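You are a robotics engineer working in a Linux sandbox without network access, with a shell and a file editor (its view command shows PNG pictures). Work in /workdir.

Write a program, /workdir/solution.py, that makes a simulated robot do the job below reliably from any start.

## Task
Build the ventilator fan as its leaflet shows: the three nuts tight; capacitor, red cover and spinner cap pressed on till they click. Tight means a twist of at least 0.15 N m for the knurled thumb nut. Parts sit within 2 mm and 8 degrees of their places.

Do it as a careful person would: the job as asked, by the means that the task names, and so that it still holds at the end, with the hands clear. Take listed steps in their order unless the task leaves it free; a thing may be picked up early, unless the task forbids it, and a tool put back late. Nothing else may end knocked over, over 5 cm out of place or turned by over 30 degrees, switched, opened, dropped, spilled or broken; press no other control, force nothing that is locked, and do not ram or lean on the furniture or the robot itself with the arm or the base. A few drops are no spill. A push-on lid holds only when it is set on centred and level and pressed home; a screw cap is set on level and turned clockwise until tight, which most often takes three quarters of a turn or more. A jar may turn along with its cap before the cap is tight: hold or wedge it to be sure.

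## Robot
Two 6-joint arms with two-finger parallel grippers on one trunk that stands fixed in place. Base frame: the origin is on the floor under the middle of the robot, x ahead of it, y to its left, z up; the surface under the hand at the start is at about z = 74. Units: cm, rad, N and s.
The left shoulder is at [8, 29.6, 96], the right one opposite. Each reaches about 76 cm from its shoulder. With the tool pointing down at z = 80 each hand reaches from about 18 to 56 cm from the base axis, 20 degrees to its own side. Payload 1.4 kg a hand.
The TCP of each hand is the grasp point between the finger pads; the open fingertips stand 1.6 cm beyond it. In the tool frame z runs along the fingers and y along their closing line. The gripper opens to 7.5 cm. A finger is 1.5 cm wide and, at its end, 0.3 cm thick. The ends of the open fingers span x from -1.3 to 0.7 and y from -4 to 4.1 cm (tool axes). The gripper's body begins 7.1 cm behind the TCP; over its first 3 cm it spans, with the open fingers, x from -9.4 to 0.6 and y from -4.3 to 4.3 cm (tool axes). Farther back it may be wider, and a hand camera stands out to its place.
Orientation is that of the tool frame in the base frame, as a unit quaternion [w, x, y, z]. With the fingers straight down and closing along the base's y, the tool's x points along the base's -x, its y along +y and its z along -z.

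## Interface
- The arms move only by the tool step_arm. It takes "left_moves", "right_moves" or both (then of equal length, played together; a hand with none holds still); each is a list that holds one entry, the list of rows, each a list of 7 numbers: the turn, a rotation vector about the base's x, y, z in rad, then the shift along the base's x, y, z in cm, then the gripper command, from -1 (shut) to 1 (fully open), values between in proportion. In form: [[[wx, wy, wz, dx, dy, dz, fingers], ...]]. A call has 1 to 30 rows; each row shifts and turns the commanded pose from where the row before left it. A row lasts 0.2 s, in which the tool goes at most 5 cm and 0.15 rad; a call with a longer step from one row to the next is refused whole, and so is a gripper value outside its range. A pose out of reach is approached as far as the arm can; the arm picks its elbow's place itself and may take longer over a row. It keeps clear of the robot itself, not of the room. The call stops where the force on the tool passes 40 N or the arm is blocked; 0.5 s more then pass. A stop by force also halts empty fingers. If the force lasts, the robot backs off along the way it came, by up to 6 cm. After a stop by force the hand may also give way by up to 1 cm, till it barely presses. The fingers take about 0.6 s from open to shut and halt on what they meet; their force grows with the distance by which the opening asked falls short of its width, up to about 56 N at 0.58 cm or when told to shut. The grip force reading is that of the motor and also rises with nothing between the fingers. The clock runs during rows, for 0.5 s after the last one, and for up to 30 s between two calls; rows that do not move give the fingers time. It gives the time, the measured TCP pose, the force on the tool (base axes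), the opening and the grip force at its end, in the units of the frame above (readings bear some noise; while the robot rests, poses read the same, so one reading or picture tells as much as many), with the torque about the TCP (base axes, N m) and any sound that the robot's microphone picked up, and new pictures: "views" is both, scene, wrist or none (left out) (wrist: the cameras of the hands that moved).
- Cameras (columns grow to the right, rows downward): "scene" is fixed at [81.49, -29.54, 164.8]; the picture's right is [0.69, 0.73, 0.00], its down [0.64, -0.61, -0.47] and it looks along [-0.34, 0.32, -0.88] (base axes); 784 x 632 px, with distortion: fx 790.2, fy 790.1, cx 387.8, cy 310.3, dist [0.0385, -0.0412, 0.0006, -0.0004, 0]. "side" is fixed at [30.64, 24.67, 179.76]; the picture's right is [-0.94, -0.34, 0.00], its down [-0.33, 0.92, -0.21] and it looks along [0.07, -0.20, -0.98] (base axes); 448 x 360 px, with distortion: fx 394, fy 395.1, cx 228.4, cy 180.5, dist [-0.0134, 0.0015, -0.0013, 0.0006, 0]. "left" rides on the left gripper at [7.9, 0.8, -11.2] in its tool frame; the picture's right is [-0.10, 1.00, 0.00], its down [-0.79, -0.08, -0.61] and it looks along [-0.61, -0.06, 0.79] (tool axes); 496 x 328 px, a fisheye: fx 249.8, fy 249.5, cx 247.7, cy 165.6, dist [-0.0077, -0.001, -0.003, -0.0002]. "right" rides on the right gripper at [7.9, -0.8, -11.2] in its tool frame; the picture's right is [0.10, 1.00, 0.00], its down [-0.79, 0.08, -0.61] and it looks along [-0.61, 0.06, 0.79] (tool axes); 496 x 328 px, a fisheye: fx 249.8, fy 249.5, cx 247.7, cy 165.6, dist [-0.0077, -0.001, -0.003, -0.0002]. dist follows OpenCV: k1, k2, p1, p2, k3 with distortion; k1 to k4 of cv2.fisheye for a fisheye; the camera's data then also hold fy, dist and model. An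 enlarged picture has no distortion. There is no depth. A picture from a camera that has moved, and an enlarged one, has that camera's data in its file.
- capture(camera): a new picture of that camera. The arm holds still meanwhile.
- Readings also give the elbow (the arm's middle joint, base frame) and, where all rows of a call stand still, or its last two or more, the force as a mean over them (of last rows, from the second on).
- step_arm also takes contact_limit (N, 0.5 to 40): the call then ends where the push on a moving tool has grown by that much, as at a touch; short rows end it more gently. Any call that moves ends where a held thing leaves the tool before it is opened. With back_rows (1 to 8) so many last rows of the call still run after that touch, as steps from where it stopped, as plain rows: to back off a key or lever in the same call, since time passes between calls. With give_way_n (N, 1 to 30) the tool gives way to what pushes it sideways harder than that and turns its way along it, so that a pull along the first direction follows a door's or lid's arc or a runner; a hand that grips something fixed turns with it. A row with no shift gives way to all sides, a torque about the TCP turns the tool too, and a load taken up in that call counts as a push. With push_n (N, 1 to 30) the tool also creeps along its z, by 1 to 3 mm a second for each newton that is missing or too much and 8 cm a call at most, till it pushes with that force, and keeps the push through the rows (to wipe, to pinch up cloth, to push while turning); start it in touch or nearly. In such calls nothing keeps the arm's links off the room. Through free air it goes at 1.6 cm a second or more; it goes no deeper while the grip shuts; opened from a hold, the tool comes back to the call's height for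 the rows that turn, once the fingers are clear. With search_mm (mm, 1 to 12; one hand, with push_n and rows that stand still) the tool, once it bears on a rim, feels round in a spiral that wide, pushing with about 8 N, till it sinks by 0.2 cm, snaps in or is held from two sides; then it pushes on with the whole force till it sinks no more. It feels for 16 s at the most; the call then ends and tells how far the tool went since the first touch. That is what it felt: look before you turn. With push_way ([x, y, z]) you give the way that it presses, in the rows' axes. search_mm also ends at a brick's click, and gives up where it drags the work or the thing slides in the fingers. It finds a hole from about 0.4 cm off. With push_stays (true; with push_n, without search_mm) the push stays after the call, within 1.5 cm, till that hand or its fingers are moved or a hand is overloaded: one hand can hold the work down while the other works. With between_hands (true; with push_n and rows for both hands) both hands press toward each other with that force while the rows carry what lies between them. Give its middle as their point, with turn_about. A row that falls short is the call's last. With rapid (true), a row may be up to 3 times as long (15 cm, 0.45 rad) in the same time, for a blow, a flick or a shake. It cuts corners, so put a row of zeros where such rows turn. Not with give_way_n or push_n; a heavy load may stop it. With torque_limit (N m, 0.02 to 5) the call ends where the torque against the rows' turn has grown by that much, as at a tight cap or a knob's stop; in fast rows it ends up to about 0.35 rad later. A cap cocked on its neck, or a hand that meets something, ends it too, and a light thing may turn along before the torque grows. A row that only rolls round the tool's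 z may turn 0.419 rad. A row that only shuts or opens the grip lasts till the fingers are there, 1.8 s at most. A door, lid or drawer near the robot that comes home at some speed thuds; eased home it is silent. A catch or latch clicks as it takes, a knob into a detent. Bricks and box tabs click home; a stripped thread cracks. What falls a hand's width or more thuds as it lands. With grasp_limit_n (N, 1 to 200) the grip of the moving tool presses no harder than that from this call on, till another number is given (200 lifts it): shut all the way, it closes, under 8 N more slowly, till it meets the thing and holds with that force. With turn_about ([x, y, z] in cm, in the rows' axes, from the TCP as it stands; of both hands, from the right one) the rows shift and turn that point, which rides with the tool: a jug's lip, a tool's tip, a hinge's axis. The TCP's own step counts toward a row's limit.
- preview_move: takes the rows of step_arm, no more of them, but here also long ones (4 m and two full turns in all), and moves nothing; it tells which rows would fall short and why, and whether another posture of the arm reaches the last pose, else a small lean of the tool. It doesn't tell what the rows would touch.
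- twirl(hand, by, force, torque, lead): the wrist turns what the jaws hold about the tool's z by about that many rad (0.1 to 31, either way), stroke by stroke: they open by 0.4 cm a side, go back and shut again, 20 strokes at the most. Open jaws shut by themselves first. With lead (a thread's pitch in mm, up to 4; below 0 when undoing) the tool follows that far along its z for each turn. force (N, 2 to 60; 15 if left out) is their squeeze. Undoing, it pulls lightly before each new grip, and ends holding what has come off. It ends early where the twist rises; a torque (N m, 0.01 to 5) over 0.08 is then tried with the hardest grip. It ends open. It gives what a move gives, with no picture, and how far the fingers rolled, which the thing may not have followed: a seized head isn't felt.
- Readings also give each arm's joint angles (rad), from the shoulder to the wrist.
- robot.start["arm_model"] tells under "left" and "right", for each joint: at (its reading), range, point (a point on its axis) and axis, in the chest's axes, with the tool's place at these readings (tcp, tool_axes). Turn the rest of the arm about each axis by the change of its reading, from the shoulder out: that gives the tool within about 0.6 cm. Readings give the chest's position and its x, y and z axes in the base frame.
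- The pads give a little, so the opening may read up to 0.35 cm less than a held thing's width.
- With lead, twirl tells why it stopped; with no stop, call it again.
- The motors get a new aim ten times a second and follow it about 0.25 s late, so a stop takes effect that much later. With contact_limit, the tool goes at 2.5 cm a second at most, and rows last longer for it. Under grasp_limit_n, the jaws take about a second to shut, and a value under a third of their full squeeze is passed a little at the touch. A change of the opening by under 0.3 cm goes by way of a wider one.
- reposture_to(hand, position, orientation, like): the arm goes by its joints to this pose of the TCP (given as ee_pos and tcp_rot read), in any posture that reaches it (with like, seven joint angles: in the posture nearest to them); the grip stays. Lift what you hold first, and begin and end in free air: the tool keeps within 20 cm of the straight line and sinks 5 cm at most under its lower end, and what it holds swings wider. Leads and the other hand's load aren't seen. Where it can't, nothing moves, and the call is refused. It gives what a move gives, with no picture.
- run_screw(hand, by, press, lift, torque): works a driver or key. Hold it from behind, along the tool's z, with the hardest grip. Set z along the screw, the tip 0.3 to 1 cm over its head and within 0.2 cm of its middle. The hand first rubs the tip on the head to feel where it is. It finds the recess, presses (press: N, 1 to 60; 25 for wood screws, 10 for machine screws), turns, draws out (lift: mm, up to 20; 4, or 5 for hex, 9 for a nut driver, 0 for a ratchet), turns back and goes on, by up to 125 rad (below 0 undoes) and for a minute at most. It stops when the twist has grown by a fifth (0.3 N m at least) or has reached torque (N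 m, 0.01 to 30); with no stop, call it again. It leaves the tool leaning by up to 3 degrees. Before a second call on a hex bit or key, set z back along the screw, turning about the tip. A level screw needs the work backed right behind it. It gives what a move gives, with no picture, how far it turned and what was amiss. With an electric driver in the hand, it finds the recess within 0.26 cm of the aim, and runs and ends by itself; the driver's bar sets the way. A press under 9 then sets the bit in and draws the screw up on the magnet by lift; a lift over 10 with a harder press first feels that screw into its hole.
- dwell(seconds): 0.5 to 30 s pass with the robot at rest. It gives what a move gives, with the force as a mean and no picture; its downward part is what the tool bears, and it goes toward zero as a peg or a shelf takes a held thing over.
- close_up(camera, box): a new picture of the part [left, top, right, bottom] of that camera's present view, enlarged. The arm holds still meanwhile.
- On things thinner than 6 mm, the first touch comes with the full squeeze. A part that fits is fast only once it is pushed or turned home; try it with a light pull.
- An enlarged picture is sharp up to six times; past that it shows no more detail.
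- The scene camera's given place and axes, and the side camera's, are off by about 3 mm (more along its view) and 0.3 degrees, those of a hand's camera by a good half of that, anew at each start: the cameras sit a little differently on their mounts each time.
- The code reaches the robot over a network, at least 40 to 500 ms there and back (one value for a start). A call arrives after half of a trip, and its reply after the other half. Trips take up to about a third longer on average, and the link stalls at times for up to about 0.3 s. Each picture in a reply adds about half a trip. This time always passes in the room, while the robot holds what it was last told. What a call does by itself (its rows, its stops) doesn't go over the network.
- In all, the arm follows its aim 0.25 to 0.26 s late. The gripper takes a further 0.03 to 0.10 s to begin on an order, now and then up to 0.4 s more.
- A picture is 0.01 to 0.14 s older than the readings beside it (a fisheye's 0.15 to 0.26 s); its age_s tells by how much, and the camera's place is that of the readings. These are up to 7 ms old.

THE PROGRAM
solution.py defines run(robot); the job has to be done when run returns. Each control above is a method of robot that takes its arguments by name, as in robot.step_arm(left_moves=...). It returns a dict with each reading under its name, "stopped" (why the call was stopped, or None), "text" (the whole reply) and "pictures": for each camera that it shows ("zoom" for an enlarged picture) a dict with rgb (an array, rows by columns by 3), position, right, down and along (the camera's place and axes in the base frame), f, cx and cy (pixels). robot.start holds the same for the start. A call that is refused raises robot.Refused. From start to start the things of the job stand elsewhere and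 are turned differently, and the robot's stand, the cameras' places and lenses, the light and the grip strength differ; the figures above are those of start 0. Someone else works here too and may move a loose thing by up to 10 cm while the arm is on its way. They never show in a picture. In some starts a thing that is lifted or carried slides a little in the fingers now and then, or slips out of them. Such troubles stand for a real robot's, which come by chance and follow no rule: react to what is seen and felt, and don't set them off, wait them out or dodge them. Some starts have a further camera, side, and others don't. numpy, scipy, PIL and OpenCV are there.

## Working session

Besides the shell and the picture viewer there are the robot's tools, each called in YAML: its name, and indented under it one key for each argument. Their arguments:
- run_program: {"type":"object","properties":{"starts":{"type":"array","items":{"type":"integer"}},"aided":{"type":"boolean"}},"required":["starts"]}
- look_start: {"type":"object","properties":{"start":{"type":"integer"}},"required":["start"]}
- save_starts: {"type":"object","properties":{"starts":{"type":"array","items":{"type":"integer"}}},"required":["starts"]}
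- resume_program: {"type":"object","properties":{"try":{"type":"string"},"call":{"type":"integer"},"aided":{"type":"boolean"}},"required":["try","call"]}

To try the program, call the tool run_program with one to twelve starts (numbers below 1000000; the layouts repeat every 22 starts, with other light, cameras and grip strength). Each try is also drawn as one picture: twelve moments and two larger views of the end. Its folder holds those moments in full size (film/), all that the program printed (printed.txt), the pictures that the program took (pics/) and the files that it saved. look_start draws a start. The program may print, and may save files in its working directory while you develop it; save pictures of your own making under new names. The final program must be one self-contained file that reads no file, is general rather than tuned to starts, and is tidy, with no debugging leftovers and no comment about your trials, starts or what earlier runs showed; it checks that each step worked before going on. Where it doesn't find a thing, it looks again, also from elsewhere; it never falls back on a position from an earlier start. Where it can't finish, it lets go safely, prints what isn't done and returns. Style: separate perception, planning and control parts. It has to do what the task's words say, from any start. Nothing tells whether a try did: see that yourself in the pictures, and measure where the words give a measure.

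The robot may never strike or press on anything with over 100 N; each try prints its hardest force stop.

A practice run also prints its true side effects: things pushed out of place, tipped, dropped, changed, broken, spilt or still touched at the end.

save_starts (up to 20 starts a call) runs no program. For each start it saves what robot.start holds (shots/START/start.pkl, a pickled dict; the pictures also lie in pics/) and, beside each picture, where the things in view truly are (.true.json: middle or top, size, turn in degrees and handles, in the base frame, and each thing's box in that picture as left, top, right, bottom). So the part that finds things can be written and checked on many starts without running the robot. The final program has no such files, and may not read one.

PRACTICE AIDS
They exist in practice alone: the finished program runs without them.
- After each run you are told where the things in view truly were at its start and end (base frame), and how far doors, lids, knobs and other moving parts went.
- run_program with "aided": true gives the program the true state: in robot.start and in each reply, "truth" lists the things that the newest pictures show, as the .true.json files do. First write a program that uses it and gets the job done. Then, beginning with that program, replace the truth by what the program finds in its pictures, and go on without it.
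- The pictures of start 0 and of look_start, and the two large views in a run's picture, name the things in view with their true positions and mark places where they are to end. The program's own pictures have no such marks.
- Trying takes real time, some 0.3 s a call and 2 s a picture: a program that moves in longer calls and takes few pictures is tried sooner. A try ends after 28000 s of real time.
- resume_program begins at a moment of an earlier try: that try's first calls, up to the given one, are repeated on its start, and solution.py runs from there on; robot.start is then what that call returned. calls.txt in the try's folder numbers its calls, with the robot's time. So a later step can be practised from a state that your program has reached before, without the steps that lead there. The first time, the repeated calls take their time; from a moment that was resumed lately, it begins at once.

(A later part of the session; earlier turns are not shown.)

```bash
cd /workdir && cat src/j_job.py
```

```text
# ======================================================================================
# Control: looking, taking and putting down
# ======================================================================================

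class Bench:
    """Both arms at the table."""

    def __init__(self, robot):
        self.link = Link(robot)
        self.arms = [Arm(self.link, side) for side in SIDES]
        self.room = Room()

    def move(self, arm, goal):
        """Brings an arm to some joint readings. Where the robot cuts the way short, it goes on from there."""
        for _ in range(3):
            arm.follow(route(self.room, arm, goal))
            if arm.is_near(arm.calibration.tool(goal)):
                return
        raise Setback(f"the {arm.side} arm does not get to where it should")

    def fold(self, arm, posture):
        if np.abs(arm.q - posture).max() > 0.1:
            self.move(arm, posture)

    def park(self, *arms):
        for arm in arms:
            self.fold(arm, arm.parked)

    def scene(self):
        """The scene camera's view, with the arms out of its way."""
        for arm in sorted(self.arms, key=lambda arm: arm.tool[2, 3]):
            self.fold(arm, arm.out_of_view)
        return self.link.scene()

    def travel(self, arm, tool, opening=None):
        """Brings a hand to a pose, and its empty fingers to an opening as soon as they have room for that."""
        self.park(*(other for other in self.arms if other is not arm))
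        if opening is not None:
            if abs(opening - arm.opening) > 0.3 and (q := room_to_open(self.room, arm, opening)) is not None:
                self.move(arm, q)
            arm.asked = opening
        self.move(arm, arm.joints_for(tool))

    def calibrate(self, arm):
        """Before an arm's first work, its camera looks at the frame from several sides."""
        if arm.calibrated:
            return
        frame, seen = self.room.frame, 0
        for swerve, tilt, distance in ((0, 0.1, 32), (1.1, 0, 28), (-1.1, 0, 28), (0, 0.6, 30)):
            if (tool := viewpoint(self.room, arm, frame.at[:3, 3], distance, swerve, tilt)) is not None:
                self.travel(arm, tool)
                frame.error = 0.15
                seen += self.look_at(arm, frame, again=seen > 0)
        if seen < 2:
            raise FrameLost("the hand does not see the frame")
        arm.calibrated = True

    def in_view(self, arm, *besides):
        if arm.load:
            arm.load.at = arm.load_pose
        return [thing for thing in self.room.without(*besides) if norm(thing.middle - arm.tool[:3, 3]) < 30]

    def look_at(self, arm, thing, least=0.22, again=False):
        """Corrects a thing's pose from a hand's picture. It tells whether the thing is there."""
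        shot = arm.picture_of(thing.outline(), 0.8 + 2 * thing.error + (thing.rival is not None))
        return locate(arm.calibration, shot, thing, arm.opening, self.in_view(arm, thing), least, again)

    def look_at_frame(self, arm):
        for error in (self.room.frame.error, 1.0):
            self.room.frame.error = error
            if self.look_at(arm, self.room.frame):
                return
        raise FrameLost("the frame is not where it was")

    def sight(self, arm, thing, spread):
        shot = arm.picture_of(thing.outline(), 0.8)
        return sight(arm.calibration, shot, thing, spread, arm.opening, self.in_view(arm, thing))

    def look_at_part(self, arm, part):
        shot = arm.picture_of(part.outline(), 0.8)
        return misfit_of(arm.calibration, shot, part, arm.opening, self.in_view(arm, part))

    def look_at_load(self, arm):
        others = self.in_view(arm, arm.load)
        shot = arm.picture_of(arm.load.outline(), 0.8)
        hold = locate_held(arm.calibration, shot, arm.load, arm.hold, arm.grip.hold[:3, 3], arm.opening, others)
        if hold is None:
            raise Setback(f"the {arm.load.kind.name} does not lie right in the fingers")
        arm.hold = hold

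    def survey(self):
        """Looks for missing things with the scene camera."""
        view = self.scene()
        for frame in self.room.of_kind(FRAME):
            if (seen := frame_in_scene(view, frame, 1.0)) is not None:
                view.at = shifted(view.at, (frame.at[:3, 3] - seen[:3, 3]) * [1, 1, 0])
        Finder(view, self.room).find_missing()

    def nearest_arm(self, point):
        return min(self.arms, key=lambda arm: norm(point - arm.linkage.base))

    def hover(self, point, distance, swerve=0.0, arm=None):
        """Brings a hand to where its camera sees a point, and gives that arm."""
        arm = arm or self.nearest_arm(point)
        if (tool := viewpoint(self.room, arm, point, distance, swerve, 0.25)) is not None:
            self.travel(arm, tool, WIDEST)
        return arm

    def finder(self, arm, point, radius, room):
        picture, q = arm.picture_of(point + radius * np.array([EX, -EX, EY, -EY]), 0)
        tool = arm.calibration.tool(q)
        return Finder(View(picture, tool @ arm.calibration.lens()), room, gripper_body(tool, arm.opening))

    def search(self, arm, point, radius, kinds):
        """Looks for missing things round a point with a hand's camera, and gives those that a closer look bears out."""
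        known = list(self.room.things)
        self.finder(arm, point, radius, self.room).find_missing(kinds)
        for thing in self.room.without(*known):
            if not self.look_at(arm, thing, 0.3):
                self.room.things.remove(thing)
        return self.room.without(*known)

    def sweep(self, kinds):
        """Searches the whole table with the hands' cameras till nothing of these kinds is missing."""
        for point in self.room.search_points():
            self.clear_doubts(kinds)
            if not set(kinds) & set(self.room.missing()):
                return
            self.search(self.hover(point, 28), point, 12, kinds)
        self.clear_doubts(kinds)

    def find(self, kind):
        count = len(self.room.of_kind(kind))
        self.survey()
        self.clear_doubts([kind])
        if len(self.room.of_kind(kind)) == count:
            self.sweep([kind])
        if len(self.room.of_kind(kind)) == count:
            self.room.ruled_out.clear()
            raise Setback(f"the {kind.name} is not to be found")

    def clear_doubts(self, kinds):
        for _ in range(2):
            for thing in self.room.loose():
                if thing.doubtful and thing.kind in kinds:
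                    self.reconsider(thing)

    def identify(self, arm, thing):
        """Tells a white thing from the others. If it proves to be one of them, the two change their kinds."""
        free = self.room.missing() + [other.kind for other in self.room.loose()]
        kinds = [kind for kind in dict.fromkeys(free) if kind.patch[0] == thing.kind.patch[0] == "white"]
        if len(kinds) > 1:
            kind = self.finder(arm, thing.middle, 6, self.room.cleared_of(thing)).likeliest_kind(thing, kinds)
            for other in self.room.loose(kind) if kind is not thing.kind else []:
                other.change_to(thing.kind)
                other.doubtful = True
            thing.change_to(kind)

    def find_again(self, arm, thing):
        """Looks for a thing where it was, and then round about. It gives what takes its place in the room."""
        self.room.things.remove(thing)
        found = self.search(arm, thing.middle, 3 + thing.kind.radius + thing.kind.height / 2, [thing.kind])
        if found or thing.misses >= 3 or not self.look_at(arm, thing, 0.3):
            for other in found or self.search(arm, thing.middle, 13, [thing.kind]):
                moved = norm(other.middle - thing.middle) > 1.5
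                other.doubtful, other.misses = other.doubtful or moved, 0 if moved else thing.misses
                return other
            self.room.things.append(thing)
            return None
        self.room.things.append(thing)
        return thing

    def reconsider(self, thing):
        """Looks afresh, from near by, at a thing. It may lie otherwise, or be gone. Unclear finds need a second side."""
        thing.doubtful, thing.error, seen = True, 0.6, False
        for swerve in (0, 0.9, -0.9):
            arm = self.hover(thing.middle, 22, self.swerve_for(thing) + swerve)
            for board in self.room.of_kind(BOARD):
                if abs(footprint_distance(board, thing.middle[None])) < thing.kind.radius + 2:
                    self.look_at(arm, board)
            if seen and self.look_at(arm, thing, 0.4):
                break
            self.identify(arm, thing)
            if found := self.find_again(arm, thing):
                thing, seen = found, True
            if not thing.doubtful or swerve and not seen:
                break
        thing.doubtful = False
        if not seen:
            self.room.things.remove(thing)
            self.room.ruled_out.append(thing)
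            self.room.last_missed = thing.middle

    def swerve_for(self, thing):
        """A thing that lies on its side is best seen from one of its ends."""
        way, axis = thing.middle - self.nearest_arm(thing.middle).linkage.base, thing.at[:3, 2]
        swerve = wrap(np.arctan2(axis[1], axis[0]) - np.arctan2(way[1], way[0]), np.pi)
        return np.clip(swerve, -1, 1) if thing.kind is FUSE and abs(axis[2]) < 0.5 else 0.0

    def missed(self, thing, why):
        thing.misses += 1
        return Setback(why)

    def aim_at(self, errand):
        """Brings the hand near a thing, and looks at it and its neighbours till the grip is certain."""
        arm, thing = errand.arm, errand.thing
        for _ in range(3):
            grip = errand.grip
            self.travel(arm, grip.lookout, grip.opening)
            for other in self.room.without(thing, *self.room.of_kind(LEAFLET)):
                if hand_clearance(self.room, grip.tool, grip.opening, [other])[0] < 0.3 + other.error:
                    self.look_at(arm, other)
            if not self.look_at(arm, thing):
                thing.doubtful = True
                raise self.missed(thing, f"the {thing.kind.name} is not where it was")
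            if not errand.plan(arm.tool).grip:
                break
            if norm(offset_between(arm.tool, errand.grip.lookout) * [1, 1, 0.5, 5, 5, 5]) < 2.5:
                return
        raise self.missed(thing, f"no good grip on the {thing.kind.name}")

    def reach_in(self, errand):
        """Brings the fingers to a grip. Where they only just clear the ground, they go on till they touch it."""
        self.aim_at(errand)
        arm, thing, grip = errand.arm, errand.thing, errand.grip
        arm.asked = grip.opening
        error = offset_between(arm.tool, grip.tool)
        if norm(np.cross(error[:3], grip.way)) > 0.6 or norm(error[3:]) > 0.08:
            arm.glide(grip.before(grip.back), rest=1)
        gap = gripper_body(grip.tool, grip.opening).outline()[:, 2].min() - self.room.support(thing.middle)
        goal = shifted(grip.tool, -0.15 * EZ * (gap < 0.2))
        if arm.close_in(goal, grip.way, careful=np.clip(grip.back - 1.3, 1.0, 2.2)) > 0.6:
            arm.back_to(grip.before(grip.back))
            thing.error = 0.6
            raise self.missed(thing, f"the fingers do not get to the {thing.kind.name}")

    def take(self, errand):
        """Grips a thing and lifts it."""
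        self.reach_in(errand)
        arm, thing, grip, tool = errand.arm, errand.thing, errand.grip, errand.arm.tool
        arm.set_fingers(0)
        if not -0.45 - grip.slack < arm.opening - grip.width < 0.25:
            arm.set_fingers(grip.opening)
            arm.back_to(grip.before(grip.back))
            thing.doubtful = True
            raise self.missed(thing, f"the fingers missed the {thing.kind.name}")
        arm.load, arm.hold, arm.grip = thing, inverse(grip.start) @ tool, grip
        arm.back_to(shifted(tool, (way_up(self.room, thing) + grip.lift) * EZ))
        thing.misses += 1
        if not isinstance(errand, Moving):
            self.look_at_load(arm)
        thing.misses = 0

    def rake(self, errand):
        self.reach_in(errand)
        arm, thing, grip = errand.arm, errand.thing, errand.grip
        arm.glide(shifted(grip.end, -(0.7 if grip.on_top else 0.3) * EZ), 2.5, rest=1)
        arm.back_to(shifted(grip.end, grip.back * EZ - 0.1 * grip.stroke))
        thing.at, thing.doubtful, thing.misses = shifted(thing.at, grip.stroke), True, 0

    def let_go(self, arm):
        arm.unload()
        thing, tool = arm.load, arm.tool
        thing.at, arm.load = arm.load_pose, None
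        arm.set_fingers(widest_opening(self.room, tool, arm.opening, self.room.without(thing)))
        self.withdraw(arm, tool, thing)

    def withdraw(self, arm, tool, thing):
        back = max(way_out(self.room, tool, other) for other in [thing, *self.room.around(thing)])
        arm.back_to(backed_off(tool, back))

    def put_down(self, arm, place):
        """Puts the held thing down at a place or, with none, where it was taken from."""
        thing, place = arm.load, arm.grip.start if place is None else place
        turned_over = angle_between(place[:3, 2], arm.grip.start[:3, 2]) > 0.5 and abs(place[2, 2]) > 0.9
        self.travel(arm, shifted(place @ arm.hold, 2 * EZ))
        with contextlib.suppress(Setback):
            self.look_at_load(arm)
        arm.close_in(shifted(place @ arm.hold, 0.4 * EZ), careful=0.5)
        arm.glide(shifted(place @ arm.hold, -0.3 * EZ), 2.0, rest=1)
        self.let_go(arm)
        thing.at = place
        fall = thing.outline()[:, 2].min() - self.room.cleared_of(thing).support(thing.middle)
        thing.at, thing.error = shifted(place, -fall * EZ), 0.3
        thing.doubtful = not self.look_at(arm, thing) or turned_over and not thing.kind.two_ended

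    def shift(self, errand):
        if isinstance(errand, Raking):
            self.rake(errand)
        else:
            self.take(errand)
            self.put_down(errand.arm, errand.destination())


# ======================================================================================
# Control: fitting a part
# ======================================================================================

PECKS = [(0, 0), (0, 0), (0.18, 0), (-0.18, 0), (0, 0.16), (0, -0.16), (0.34, 0), (-0.34, 0),
         (0.2, 0.18), (-0.2, -0.18), (0.2, -0.18), (-0.2, 0.18)]
THREAD_START, PITCH, TIGHT = 0.5, 0.08, 0.26


class Fitter:
    """One arm puts one part into its place on the frame."""

    def __init__(self, bench, arm, step, thing):
        self.bench, self.room, self.arm, self.step, self.thing = bench, bench.room, arm, step, thing
        self.place, self.aside, self.snaps = step.place, np.zeros(3), bench.link.snaps
        self.arrived, self.turns = False, 0.0

    @property
    def clicked(self):
        return self.bench.link.snaps > self.snaps

    @property
    def height(self):
        """How far the held part is over its seat."""
        return self.arm.load_pose[2, 3] - (self.room.frame.at @ self.place)[2, 3]
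< truncated lines 320-340 >
        fit = self.bench.sight(self.arm, self.rotor, spread_of([0.03, 0.03, 0.04], play, pivot=0.7 * EZ))
        if fit.score > 0.15:
            self.rotor.at = fit.at

    def take_aim(self, gate):
        self.bench.look_at_load(self.arm)
        self.bench.look_at_frame(self.arm)
        if self.step.on_shaft and gate == self.step.gates[0]:
            self.look_at_shaft()

    def lower(self, height):
        """Lowers the held part to a height over its seat, a little at a time. It tells whether it got there."""
        level, stride = self.height, 1.0
        while level > height:
            level, stride = max(level - stride, height), 2.0
            self.arm.glide(self.tool_at(level - 0.3), 3.0, rest=1)
            for force in (6, 9, None):
                if self.height < level + 0.22:
                    break
                if force is None:
                    return False
                self.arm.wiggle(force)
        return True

    def press_in(self):
        """Presses the held part in from its last gate. It tells whether it went in."""
        gate = self.step.gates[-1]
        self.lower(max(gate - 0.45, 0))
        for force in (14, 22, 30):
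            if self.clicked or self.height > gate - 0.15 and force > 14:
                break
            self.arm.push(force, 2.4)
        return self.clicked or self.height < 0.1

    def pass_gate(self, gate, height):
        """Lowers the held part past a gate; where it lands on a rim, it tries again a little aside."""
        middle, across = self.aside, unit(self.tool_at(0)[:3, 1] * [1, 1, 0])
        for peck, (along, aside) in enumerate(PECKS):
            self.aside = middle + along * np.cross(across, EZ) + aside * across
            if peck:
                self.arm.back_to(self.tool_at(gate + 1.6))
            if peck or gate == self.step.gates[0]:
                self.take_aim(gate)
            if self.arm.close_in(self.tool_at(gate + 0.3)) > 1.2:
                break
            if self.press_in() if self.step.clicks and gate == self.step.gates[-1] else self.lower(height):
                return
        raise Setback(f"the {self.step.kind.name} does not go in")

    def set_in(self, errand):
        """Brings the held part to its place, as far down as the fingers can take it."""
        release = errand.destination()
        if release is None:
            raise Setback(f"no way to set the {self.step.kind.name} in")
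        self.place = inverse(self.room.frame.at) @ release
        short = THREAD_START - 0.05 if self.step.kind is NUT else self.place[2, 3] - self.step.place[2, 3]
        self.place[:3, 3] = self.step.place[:3, 3]
        gates = self.step.gates
        self.bench.travel(self.arm, self.tool_at(gates[0] + 2.2))
        self.arrived = True
        for gate, height in zip(gates, [gate + 0.7 for gate in gates[1:]] + [short]):
            self.pass_gate(gate, height)
        self.aside = np.zeros(3)

    def look_from_above(self, swerve=0.0):
        self.bench.hover(self.seat()[:3, 3], 20, swerve, self.arm)

    def misfit(self):
        """How far over its seat the part is seen, and its tilt; None if it is not seen there from any side."""
        for swerve in (0.7, -0.7, None):
            self.bench.look_at_frame(self.arm)
            self.thing.at = self.seat()
            if (seen := self.bench.look_at_part(self.arm, self.thing)) or swerve is None:
                return seen
            self.look_from_above(swerve)

    def press_home(self, height, force):
        """Presses on the part's top with the fingertips."""
        arm, hold = self.arm, pose(DOWN, EZ * (self.thing.kind.height + FINGERTIP))
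        places = [(0.0, at) for at in turns_of(self.seat(), 0)]
        place, _ = best_release(self.room, arm, hold, self.step.rim - 0.6, places, 4, self.room.without(self.thing))
        if place is None:
            raise Setback(f"no room to press the {self.step.kind.name} home")
        above = shifted(place @ hold, EZ * max(height + 2, self.step.gates[0] - self.thing.kind.height + 1.5))
        self.bench.travel(arm, above, self.step.rim)
        arm.close_in(shifted(place @ hold, EZ * (height + 0.2)))
        arm.push(force, 3.0)
        arm.back_to(above)

    def secure(self):
        """Presses the part home till it sits. It tells whether the part is seen in its place at all."""
        forces = (20, 28, 35) if self.step.clicks else (6, 12, 20)
        for presses in range(len(forces) + 1):
            if (seen := self.misfit()) is None:
                return False
            height, tilt = seen
            sits = height < 0.17 + 0.06 * presses and tilt < 0.1 + 0.02 * presses
            if self.clicked or sits and (not self.step.clicks or presses == len(forces)):
                return True
            if presses < len(forces):
                self.press_home(max(height, 0), forces[presses])
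        raise Setback(f"the {self.step.kind.name} does not sit right")

    @property
    def nut_height(self):
        return max(THREAD_START - PITCH * self.turns, 0)

    def regrip_nut(self, look):
        """Opens the fingers, turns the hand back and centres it on the nut again."""
        arm = self.arm
        arm.asked = NUT_OPENING
        arm.glide(self.tool_at(self.nut_height + 0.1), spin=1.6, wait=1, rest=1, rapid=True)
        if look:
            self.bench.look_at_frame(arm)
        goal = self.tool_at(self.nut_height)
        for _ in range(2):
            error = offset_between(arm.tool, goal)
            if 0.18 < max(norm(error[:2]), abs(error[2])) < 0.7:
                arm.nudge(0.8 * error, 1)
        if norm(offset_between(arm.tool, goal)[:3]) > 0.4:
            arm.back_to(self.tool_at(3))
            arm.close_in(goal)

    def turn_nut(self, angle, gently):
        """Grips the nut and turns it clockwise. It tells whether that took a tight nut's twist."""
        arm, start = self.arm, self.arm.tool
        sinking = PITCH * angle / (2 * np.pi) + 0.4 * (self.turns < 1)
        end = turned(self.tool_at(self.nut_height - sinking), -angle * EZ, self.seat()[:3, 3])
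        arm.asked = 0
        stopped = arm.glide(end, spin=0.6 if gently else 1.4, wait=1, rest=1, torque_limit=TIGHT, rapid=not gently)
        twist = arm.reading("wrist_torque")[2]
        self.turns += (wrap(yaw_of(start @ inverse(arm.tool)) - 2) + 2) / (2 * np.pi)
        if stopped:
            arm.send([np.r_[SAG * EZ, 0, 0, 0]])
        return bool(stopped) or twist > TIGHT + 0.04

    def reach_nut(self):
        """Brings the hand that can make the longer strokes to the nut. It gives the angle of a stroke."""
        hold, things = pose(DOWN, (FINGERTIP + 0.5) * EZ), self.room.without(self.thing)
        strokes = {arm: nut_stroke(self.room, arm, self.step, hold, things) for arm in self.bench.arms}
        arm = self.arm = max(strokes, key=lambda arm: strokes[arm][1] + 0.4 * (arm is self.arm))
        start, angle = strokes[arm]
        if start is None:
            raise Setback("no room to turn the nut")
        self.place, arm.hold = inverse(self.room.frame.at) @ start, hold
        self.bench.travel(arm, self.tool_at(3), NUT_OPENING)
        self.bench.look_at_frame(arm)
        arm.close_in(self.tool_at(self.nut_height))
        return angle

    def screw_on(self):
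        """Turns the nut down its stud stroke by stroke till it is tight. It tells whether the nut is there at all."""
        angle, stalls = self.reach_nut(), 0
        for stroke in range(90):
            self.thing.at = self.seat(self.nut_height)
            gently = self.nut_height < 0.06 or stalls > 0
            if stroke:
                self.regrip_nut(stroke % 3 == 1 or gently)
            stalls = stalls + 1 if self.turn_nut(min(angle, 2.0) if gently else angle, gently) else 0
            there = abs(self.arm.opening - 2.1) < 0.25
            if not there or stalls == 2 or self.turns > 11:
                break
        tool = self.arm.tool
        self.arm.set_fingers(NUT_OPENING)
        self.bench.withdraw(self.arm, tool, self.thing)
        if there and stalls < 2:
            raise Setback("the nut does not get tight")
        return there

    def finish(self):
        """Makes the part fast and leaves it. It tells whether the part is seen or felt in its place."""
        if self.arm.load:
            self.bench.let_go(self.arm)
        elif self.step.kind is not NUT:
            self.look_from_above()
        return self.screw_on() if self.step.kind is NUT else self.secure()


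# ======================================================================================
# Control: the job
# ======================================================================================

class Job(Bench):
    def __init__(self, robot):
        super().__init__(robot)
        self.steps, self.setback = leaflet(), None

    @property
    def undone(self):
        return [step for step in self.steps if not step.done]

    def prepare(self):
        """Finds all things."""
        if {FRAME, BOARD} & set(self.room.missing()):
            self.survey()
        self.sweep([FRAME])
        if {FRAME, BOARD} & set(self.room.missing()):
            raise Setback("the frame or the board is not to be seen")
        for arm in self.arms:
            self.calibrate(arm)
        self.sweep(KIT)

    def site_frame(self):
        """Stands the frame where both arms work well, after clearing that place."""
        self.clear_doubts(KIT)
        if (site := choose_site(self.room, self.arms)) is None or site is self.room.frame.at:
            return
        for thing in in_the_way(self.room, site):
            if not (errand := removal(self.room, self.arms, thing, [Thing(FRAME, site)])):
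                raise Setback(f"no way to move the {thing.kind.name} aside")
            self.shift(errand)
        if not (errand := first_feasible([Siting(self.room, arm, site) for arm in self.arms])):
            raise Setback("no way to move the frame")
        self.shift(errand)

    def fetch(self, step):
        """Gets a part into a hand in a way that suits its place, and gives that errand."""
        for _ in range(9):
            self.clear_doubts([step.kind])
            if not (errand := next_errand(self.room, self.arms, step)):
                for thing in self.room.loose(step.kind):
                    self.reconsider(thing)
                errand = roundabout_errand(self.room, self.arms, step)
            if isinstance(errand, Fitting):
                self.take(errand)
                return errand
            if errand:
                self.shift(errand)
            elif step.kind in self.room.missing():
                self.find(step.kind)
            else:
                for thing in self.room.loose(step.kind):
                    thing.misses += 1
                raise Setback(f"no way to take the {step.kind.name}")
        raise Setback(f"the {step.kind.name} does not come to lie well")

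    def bring(self, step):
        """Fetches a part and sets it in. One that slips out right over its place may have fallen into it."""
        errand = self.fetch(step)
        arm, fitter = errand.arm, Fitter(self, errand.arm, step, errand.thing)
        try:
            fitter.set_in(errand)
        except Setback:
            if not (arm.lost_load and fitter.arrived):
                raise
            arm.load, arm.asked, fitter.aside = None, arm.grip.opening, np.zeros(3)
            arm.back_to(fitter.tool_at(step.gates[0] + 3))
        self.room.frame.fitted.append(errand.thing)
        step.fitter = fitter

    def fit(self):
        """Does the next step. If a part for the shaft is not in place then, the one before it is checked again."""
        step = self.undone[0]
        if not step.fitter:
            self.bring(step)
        step.done = step.fitter.finish()
        if not step.done:
            part, step.fitter = step.fitter.thing, None
            self.room.frame.fitted.remove(part)
            self.room.things.remove(part)
            self.room.last_missed = part.middle
            if step.on_shaft:
                self.steps[self.steps.index(step) - 1].done = False
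            self.survey()
            raise Setback(f"the {step.kind.name} is not in its place")

    def look_over(self):
        """Makes sure that the parts which show on the finished fan are still in their places."""
        for step in self.steps:
            if step.kind in (CAPACITOR, COVER, PROPELLER):
                step.fitter.look_from_above()
                step.done = step.fitter.misfit() is not None

    def find_frame(self, lost):
        frames = self.room.of_kind(FRAME)
        if frames and frames[0].fitted:
            if lost:
                if (at := frame_in_scene(self.scene(), frames[0], 5)) is not None:
                    frames[0].move_to(at)
                    frames[0].error = 0.8
        elif not frames or lost or frames[0].doubtful and frames[0].misses:
            self.room.things = self.room.without(*frames)
            self.survey()
            self.sweep([FRAME])
            if FRAME in self.room.missing():
                raise Setback("the frame is not to be seen")

    def recover(self, setback):
        """Gets the hands clear and empty again, and makes sure of the frame."""
        for arm in self.arms:
            if arm.lost_load:
                self.room.things.remove(arm.load)
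                self.room.last_missed, arm.load = arm.tool[:3, 3], None
            if arm.tool[2, 3] < TABLE + 15 and (q := raised(arm, arm.tool, TABLE + 16)) is not None:
                arm.back_to(arm.calibration.tool(q))
            if arm.load and arm.load.kind in (FRAME, ROTOR):
                self.put_down(arm, None)
            elif arm.load:
                self.put_down(arm, Errand(self.room, arm, arm.load).destination())
        self.find_frame(isinstance(setback, FrameLost))

    def attempt(self, work, *arguments, tries=6):
        """Does a piece of work, and after a setback does it again. It tells whether it got done."""
        for _ in range(tries):
            try:
                if self.setback:
                    self.recover(self.setback)
                self.setback = None
                work(*arguments)
                return True
            except Setback as setback:
                print(f"Setback: {setback}.")
                self.setback = setback
        return False

    def build(self):
        if self.attempt(self.prepare):
            self.attempt(self.site_frame)
            for _ in range(len(self.steps) + 4):
                if not self.undone or not self.attempt(self.fit, tries=10):
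                    break
            if not self.undone:
                self.attempt(self.look_over)
        self.attempt(self.park, *self.arms)


def run(robot):
    job = Job(robot)
    job.build()
    names = ", ".join(step.kind.name for step in job.undone)
    print(f"Not done: {names}." if names else "The fan is built.")
```

```bash
cd /workdir && cat src/g_finding.py; head -30 runs/018_start284/printed.txt | cut -c1-220
```

```text
# ======================================================================================
# Perception: finding things anywhere in a picture
# ======================================================================================

# For each material its brightness, redness and blueness against the table's, and how far they vary.
# Some have further looks: in glare, where they mirror the board or the wall, or from near by.
GLARE = (0.9, 0.06, 0.06), (0.2, 0.09, 0.09)
PALETTE = {
    "table": [((0.0, 0.005, 0.0), (0.2, 0.03, 0.03))],
    "plate": [((0.22, 0.0, 0.03), (0.3, 0.035, 0.03))],
    "wood": [((0.1, 0.36, -0.33), (0.35, 0.07, 0.09)), ((0.2, 0.27, -0.21), (0.35, 0.04, 0.04))],
    "grey": [((0.45, 0.1, 0.05), (0.35, 0.03, 0.035)), GLARE],
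    "steel": [((0.05, 0.11, 0.03), (0.5, 0.04, 0.05)), ((0.1, 0.2, -0.05), (0.3, 0.04, 0.05)), GLARE],
    "white": [((0.65, 0.12, 0.02), (0.33, 0.045, 0.055)), GLARE],
    "black": [((-0.9, 0.1, 0.03), (0.3, 0.08, 0.08)), ((-0.65, 0.3, -0.13), (0.22, 0.07, 0.08)),
              ((-0.45, 0.06, 0.08), (0.13, 0.03, 0.03))],
    "brown": [((-0.45, 0.3, -0.04), (0.35, 0.08, 0.08))],
    "red": [((-0.15, 1.05, 0.03), (0.4, 0.33, 0.09))],
    "copper": [((-0.15, 0.62, -0.45), (0.4, 0.13, 0.17))],
    "orange": [((-0.05, 0.66, -0.68), (0.4, 0.1, 0.18))],
    "brass": [((-0.2, 0.3, -0.77), (0.4, 0.07, 0.17))],
    "teal": [((0.12, -0.62, 0.13), (0.35, 0.18, 0.06))],
}


def stitched(whole, tiles, zoom=2.7):
    """One enlarged picture from tiles, each brought to the exposure of the whole picture."""
    size = tuple(int(zoom * side) for side in whole["rgb"].shape[1::-1])
    result = {**whole, "rgb": cv2.resize(whole["rgb"], size)}
    result.update({key: zoom * whole[key] for key in ("f", "cx", "cy")})
    for tile in tiles:
        def mapping(target):
            scale = target["f"] / tile["f"]
            return np.array([[scale, 0, target["cx"] - scale * tile["cx"]],
                             [0, scale, target["cy"] - scale * tile["cy"]]])
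        same = cv2.warpAffine(whole["rgb"], mapping(whole), tile["rgb"].shape[1::-1], flags=cv2.WARP_INVERSE_MAP)
        pair = np.array([image[::6, ::6].reshape(-1, 3) for image in (same, tile["rgb"])], float)
        pair = pair[:, ((pair > 25) & (pair < 235)).all((0, 2))]
        gain = np.median(pair[0] / pair[1], 0) if pair.size else np.ones(3)
        cv2.warpAffine(cv2.transform(tile["rgb"], np.diag(gain)), mapping(result), size, result["rgb"],
                       cv2.INTER_LINEAR, cv2.BORDER_TRANSPARENT)
    return result


def pixel_grid(low, high, count):
    return np.stack(np.meshgrid(*np.linspace(low, high, count).T), -1).reshape(-1, 2)


UPRIGHT, LYING, SLANTING = [0], [0, 90, 180], [30, 60, 120, 150]


def attitudes(kind, tilts):
    """The turns that a thing may have at these tilts, in steps fine enough for a fit to start from."""
    stride = np.clip(0.6 / max(kind.radius, kind.height / 2), 0.1, 0.5)
    for tilt in tilts:
        if tilt % 180 == 0:
            spins, yaws = [0], np.arange(0, max(kind.period, stride), stride)
        else:
            spins, yaws = [0, np.pi / 2] if kind.period else [0], np.arange(0, 2 * np.pi, stride)
        if tilt <= 90 or not kind.two_ended:
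            for spin, yaw in itertools.product(spins, yaws):
                yield rot(yaw * EZ) @ rot(np.radians(tilt) * EX) @ rot(spin * EZ)


class Finder:
    """Looks for things in one view: first for patches of their colour, then for their edges.

    For a hand's view, hand is the gripper. That camera also sees things from their shaded side.
    """

    def __init__(self, view, room, hand=None):
        self.view, self.room, self.hiding = view, room, [hand] if hand else []
        self.latitude = np.float32([2.0, 1.2, 1.2] if hand else [1, 1, 1])
        self.scale = view.scale(view.at_height(view.size / 2, TABLE))
        self.shrink = min(1.0, 9 / self.scale)
        small = cv2.resize(view.rgb, None, fx=self.shrink, fy=self.shrink, interpolation=cv2.INTER_AREA)
        self.hues = cv2.transform(np.log(small + np.float32(12)), np.array([[1 / 3] * 3, [1, -1, 0], [0, -1, 1]]))
        self.hues -= self.table_hue()
        self.hues[..., 0] -= self.lighting()
        self.likeness = functools.cache(self._likeness)

    def sample(self, image, pixels):
        places = np.clip((pixels + 0.5) * self.shrink, 0, np.array(image.shape[1::-1]) - 1).astype(int)
        return image[places[:, 1], places[:, 0]]

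    def known(self, rays):
        """Distance along each ray to the known thing that it meets first, and the colour there."""
        depth, colours = np.full(len(rays), np.inf), np.full(len(rays), "table", object)
        for body in self.room.things + self.hiding:
            distance, colour = body.cast(self.view.eye, rays)
            nearer = distance < depth
            depth[nearer], colours[nearer] = distance[nearer], colour[nearer]
        return depth, colours

    def table_hue(self):
        pixels = pixel_grid([0, 0], self.view.size - 1, 70)
        places, colours = self.view.at_height(pixels, TABLE), self.known(self.view.rays(pixels))[1]
        table = (colours == "table") & self.room.holds(places) & (self.room.local(places)[:, 1] < WALL)
        chosen = table if table.sum() > 300 else np.isin(colours, ["table", "plate", "wood"])
        hues = self.sample(self.hues, pixels[chosen]) - [PALETTE[colour][-1][0] for colour in colours[chosen]]
        typical = np.abs(hues - np.median(hues, 0))[:, 1:].max(1)
        return np.median(hues[typical <= np.median(typical)], 0)

    def lighting(self):
        """How much brighter than elsewhere the table is round each pixel."""
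        coarse = cv2.resize(self.hues, None, fx=0.125, fy=0.125, interpolation=cv2.INTER_NEAREST)
        table = np.float32((np.abs(coarse) < [0.7, 0.05, 0.04]).all(-1))
        total, weight = (cv2.GaussianBlur(image, (0, 0), 3.0) for image in (table * coarse[..., 0], table))
        return cv2.resize(total / (weight + 0.02), self.hues.shape[1::-1])

    def _likeness(self, colour):
        """From 0 to 1 for each pixel: how much it looks like a material."""
        if colour == "hole":
            around = cv2.morphologyEx(self.hues[..., 0], cv2.MORPH_CLOSE, np.ones((9, 9)))
            return np.clip(1.4 * cv2.blur((around - self.hues[..., 0]) * (around > 0.3), (3, 3)), 0, 1)
        if colour in ("print", "blank"):
            white = cv2.morphologyEx(self.likeness("white"), cv2.MORPH_CLOSE, np.ones((5, 5)))
            ink = cv2.morphologyEx(self.hues[..., 0], cv2.MORPH_BLACKHAT, np.ones((5, 5))) > 0.12
            inked = np.minimum(6 * cv2.GaussianBlur(cv2.erode(white, np.ones((3, 3))) * ink, (0, 0), 2.0), 1)
            return white * (0.3 + 0.7 * (inked if colour == "print" else 1 - inked))
        latitude = 1 if colour in ("table", "plate") else self.latitude
        misses = np.min([np.square((self.hues - middle) / (tolerance * latitude)).sum(-1)
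                         for middle, tolerance in np.float32(PALETTE[colour])], 0)
        likeness = 1 / (1 + (misses / 5) ** 3)
        return likeness if colour in ("table", "plate") else likeness * (1 - self.likeness("table"))

    def patches(self, kind, count):
        """The pixels at which the patches most like a kind's lie."""
        colour, width, height = kind.patch
        coarse = min(1.0, 8 / (width * self.scale * self.shrink))
        likeness = cv2.resize(self.likeness(colour), None, fx=coarse, fy=coarse, interpolation=cv2.INTER_AREA)
        size = width * self.scale * self.shrink * coarse
        blobs = cv2.GaussianBlur(likeness, (0, 0), 0.33 * size) - cv2.GaussianBlur(likeness, (0, 0), 0.8 * size)
        rows, columns = np.nonzero((blobs >= cv2.dilate(blobs, np.ones((5, 5)))) & (blobs > 0.04))
        pixels = (np.stack([columns, rows], 1)[np.argsort(-blobs[rows, columns])] + 0.5) / (coarse * self.shrink) - 0.5
        pixels = pixels[self.room.holds(self.view.at_height(pixels, TABLE + height), 1.5)]
        return [pixel for pixel in pixels if not self.explained(pixel, kind) and self.on_table(pixel, width)][:count]

    def explained(self, pixel, kind):
        """Whether most of a patch's colour belongs to things that are known already."""
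        colour, width, _ = kind.patch
        pixels = pixel_grid(pixel - 0.45 * width * self.scale, pixel + 0.45 * width * self.scale, 7)
        likeness = self.sample(self.likeness(colour), pixels)
        colours = self.known(self.view.rays(pixels))[1]
        return likeness @ np.isin(colours, ["table", "wood", "plate", "brown"]) < 0.4 * likeness.sum()

    def on_table(self, pixel, width):
        """Whether a patch has the table or the board round it, as the leaflet's drawings have not."""
        angles = np.linspace(0, 2 * np.pi, 40)[:, None]
        ring = pixel + (0.6 * width + 1.5) * self.scale * np.hstack([np.cos(angles), np.sin(angles)])
        grounds = [self.sample(self.likeness(colour), ring) for colour in ("table", "wood", "plate")]
        return np.max(grounds, 0).mean() > 0.25

    def colour_score(self, thing):
        """From 0 to 1: how well the picture shows the colours that a thing would have."""
        corners = self.view.project(thing.outline())
        pixels = pixel_grid(corners.min(0), corners.max(0), 22)
        pixels = pixels[self.view.shows(pixels)]
        rays = self.view.rays(pixels)
        depth, colours = thing.cast(self.view.eye, rays)
        colours[depth >= self.known(rays)[0]] = ""
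        shown = [(self.sample(self.likeness(colour), pixels[colours == colour])) for colour in set(colours) - {""}]
        return sum(v.mean() * len(v) ** 0.5 for v in shown) / (sum(len(v) ** 0.5 for v in shown) + 1e-9)

    def spill(self, thing):
        """From 0 to 1: how much of a thing's colour shows close round it, as it would round a part of a larger one."""
        corners = self.view.project(thing.outline())
        hull = corners[ConvexHull(corners).vertices]
        rim = strung(np.vstack([hull, hull[0]]), 3)
        ring = rim + 0.3 * self.view.scale(thing.middle) * unit(rim - rim.mean(0))
        return self.sample(self.likeness(thing.kind.patch[0]), ring).mean()

    def right_end_up(self, thing):
        """Whether a spinner cap shows its dark bore just when it is thought to stand on its head."""
        if thing.kind is not CAP or abs(thing.at[2, 2]) < 0.8:
            return True
        on_head = thing.at[2, 2] < 0
        top = carry(thing.at, pixel_grid([-0.5, -0.5], [0.5, 0.5], 11) @ [EX, EY] + EZ * (0 if on_head else CAP.height))
        return on_head == (self.sample(self.likeness("hole"), self.view.project(top)).max() > 0.5)

    def starts(self, kind, pixel, turn):
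        """The poses with this turn in which a thing would rest with its patch at a pixel."""
        patch, foot = turn[:, 2] * kind.patch[2], (kind.outline @ turn[2]).min()
        for level in {self.room.support(self.view.at_height(pixel, TABLE + z)) for z in (0, 2, 4)}:
            yield pose(turn, self.view.at_height(pixel, level - foot + patch[2]) - patch)

    def steadiness(self, thing):
        """From 0 to 1: how likely a thing is to lie so. It needs something under it, and room."""
        corners = thing.outline()
        lowest = corners[corners[:, 2] < corners[:, 2].min() + 0.15].mean(0)
        gap = min([other.distance(np.vstack([corners, thing.middle])).min() for other in self.room.things] + [9])
        afloat = min(abs(level - lowest[2]) for level in self.room.levels(lowest, 0.3)) > 0.45
        on_leaflet = any(footprint_distance(other, thing.middle[None]) < 0.2 for other in self.room.of_kind(LEAFLET))
        if afloat or on_leaflet or gap < -0.4 or not self.room.holds(thing.middle):
            return 0.0
        propped = gap < 0.6 and lowest[2] < TABLE + 0.4 and thing.kind.height < 2 * thing.kind.radius
        lying = abs(thing.tilt - np.pi / 2) < 0.12
        likelihood = 1.0 if thing.tilt < 0.1 else 0.8 if lying else 0.7 if propped or thing.tilt > 3.04 else 0.5
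        return likelihood ** (0.55 if self.hiding else 1) / (1 + (min(gap, 0) / 0.5) ** 2)

    def best_pose(self, kind, pixel, tilts):
        """The likeliest pose of a thing at a patch, and its merit."""
        scale = self.view.scale(self.view.at_height(pixel, TABLE))
        leeway = 0.5 + 0.15 * max(kind.patch[1], 1.5 * kind.height)
        view = self.view.around(pixel, (np.hypot(kind.radius, kind.height) + 0.5 + leeway) * scale, 360)
        reach = leeway * scale * view.f / self.view.f
        others = [body for body in self.room.things if self.near(body, pixel, kind)] + self.hiding
        guesses = []
        for turn in attitudes(kind, tilts):
            for at in self.starts(kind, pixel, turn):
                edges = Edges(view, Body(kind.solids, at), others)
                if len(edges.points) > 8:
                    (score, shift), = edges.best_shifts(at, reach)
                    middle = carry(at, kind.middle)
                    at = shifted(at, view.at_height(view.project(middle) + shift, middle[2]) - middle)
                    guesses.append((score * edges.share ** 0.3, Thing(kind, at)))
        guesses = sorted(guesses, key=lambda guess: -guess[0])[:24]
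        guesses = sorted(guesses, key=lambda guess: -guess[0] * self.colour_score(guess[1]))
        best, best_merit = None, 0.0
        for _, thing in guesses[:3 if len(tilts) == 1 else 6]:
            for radius in (8, 3):
                fit = fit_pose(view, thing, resting_spread(thing), others, radius)
                thing.at = fit.at
            merit = fit.score / kind.contrast * fit.share ** 0.3 * self.colour_score(thing) * self.steadiness(thing)
            merit *= 1 if self.right_end_up(thing) else 0.4
            if merit > best_merit and (tilts is not SLANTING or abs(wrap(thing.tilt, np.pi / 2)) > 0.2):
                best, best_merit = thing, merit
        return best, best_merit

    def near(self, thing, pixel, kind):
        away = thing.middle - self.view.eye
        size = sum(np.hypot(k.radius, k.height) for k in (kind, thing.kind))
        return norm(np.cross(away, self.view.rays(pixel))) < size

    def rival(self, thing):
        """The pose on the other side of the board's edge that would look the same, if there is one."""
        foot = thing.outline()[:, 2].min()
        for level in self.room.levels(thing.middle, 2):
            middle = self.view.at_height(self.view.project(thing.middle), thing.middle[2] + level - foot)
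            other = Thing(thing.kind, shifted(thing.at, middle - thing.middle))
            if abs(level - foot) > 0.6 and self.steadiness(other):
                return other.at
        return None

    def likeliest_kind(self, thing, kinds):
        """Which of some kinds of the same colour a thing is. It stays what it was unless another is clearly better."""
        def merit(kind):
            pixels = sorted(self.patches(kind, 4), key=lambda pixel: norm(pixel - self.view.project(thing.middle)))
            seen, merit = self.best_pose(kind, pixels[0], LYING) if pixels else (None, 0.0)
            there = seen and norm(seen.middle - thing.middle) < 2.5
            merit = merit * (1 - self.spill(seen)) if there else 0.0
            return max(1.3 * merit, 0.3) if kind is thing.kind else merit
        return max(kinds, key=merit)

    def find(self, wanted, least, spare, *tilts):
        """Adds to the room the missing things of the wanted kinds that show with at least this merit."""
        wanted = [kind for kind in self.room.missing() if kind in wanted]
        finds = [(*self.best_pose(kind, pixel, group), pixel) for kind in dict.fromkeys(wanted)
                 for pixel in self.patches(kind, wanted.count(kind) + spare) for group in tilts]
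        for thing, merit, pixel in sorted(finds, key=lambda find: -find[1]):
            if merit < least or thing.kind not in wanted or self.room.is_ruled_out(thing):
                continue
            if not self.explained(pixel, thing.kind) and self.steadiness(thing):
                wanted.remove(thing.kind)
                thing.rival = self.rival(thing) if thing.kind.radius < 4 else None
                if self.hiding:
                    unclear = merit < 0.45 or abs(wrap(thing.tilt, np.pi / 2)) > 0.2
                else:
                    unclear = merit < 0.3 or thing.tilt > 0.1 or thing.kind in (CAP, ROTOR) or thing.rival is not None
                thing.doubtful = unclear and thing.kind is not BOARD
                self.room.things.append(thing)

    def find_surroundings(self):
        """The leaflet stands behind the board and to its right, square to the table."""
        board, = self.room.of_kind(BOARD)
        at = upright(*board.at[:2, 3], TABLE, wrap(yaw_of(board.at), np.pi)) @ pose(None, (20, -25, 0))
        view = self.view.around(self.view.project(carry(at, LEAFLET.middle)), 45 * self.scale, 500)
        fit = search_pose(view, Body(LEAFLET.solids, at), spread_of([2.5, 3.5, 0.05], [0.002, 0.002, 0.03], at[:3, :3]))
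        at = fit.at if fit.score > 0.2 else at
        self.room.things.append(Thing(LEAFLET, at))
        self.room.workplace = upright(*board.at[:2, 3], TABLE, yaw_of(at))

    def find_missing(self, kinds=tuple(KIT)):
        """Large things first, as they hide others; then clear cases before faint and slanting ones."""
        kinds = set(kinds)
        self.find(kinds & {BOARD, FRAME}, 0.15, 2, UPRIGHT)
        if self.room.of_kind(BOARD) and not self.room.of_kind(LEAFLET):
            self.find_surroundings()
        parts = kinds - {BOARD, FRAME}
        self.find(parts & {PROPELLER, SHIELD, STATOR}, 0.25, 2, UPRIGHT)
        if self.hiding:
            self.find(parts, 0.18, 4, LYING, SLANTING)
        else:
            self.find(parts - {FUSE, CAP}, 0.33, 10, UPRIGHT)
            self.find(parts, 0.18, 9, LYING)
            self.find(parts, 0.16, 1, SLANTING)


def frame_in_scene(view, frame, error):
    """The pose at which the scene camera shows the frame, if that is about so far from where it is thought."""
    view = view.around(view.project(frame.middle), (14 + 3 * error) * view.scale(frame.middle), 500)
    spread = spread_of([error, error, 0.05], [0.002, 0.002, 0.04])
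    solids = [Body(part.solids, part.at) for part in frame.fitted if error < 2]
    fits = [search_pose(view, Body(frame.solids, frame.at @ upright(0, 0, 0, yaw)), spread, solids)
            for yaw in ([0] if error < 2 else degrees(-60, 60, 6))]
    fit = max(fits, key=lambda fit: fit.score)
    return fit.at if fit.score > 0.15 else None
Setback: no way to take the rotor.
Setback: no way to take the rotor.
Setback: the rotor is not where it was.
Setback: the fingers missed the rotor.
Setback: the propeller is not where it was.
The fan is built.
```

```bash
cd /workdir && python -c "
import cv2
a=cv2.imread('dev/mos284.png');b=cv2.imread('dev/mos285.png');print(a.shape)
import numpy as np
f=lambda x:cv2.resize(x,(784,632),interpolation=cv2.INTER_AREA)
cv2.imwrite('v/m.jpg',np.hstack([f(a),f(b)]))"
```

```text
(1706, 2116, 3)
```

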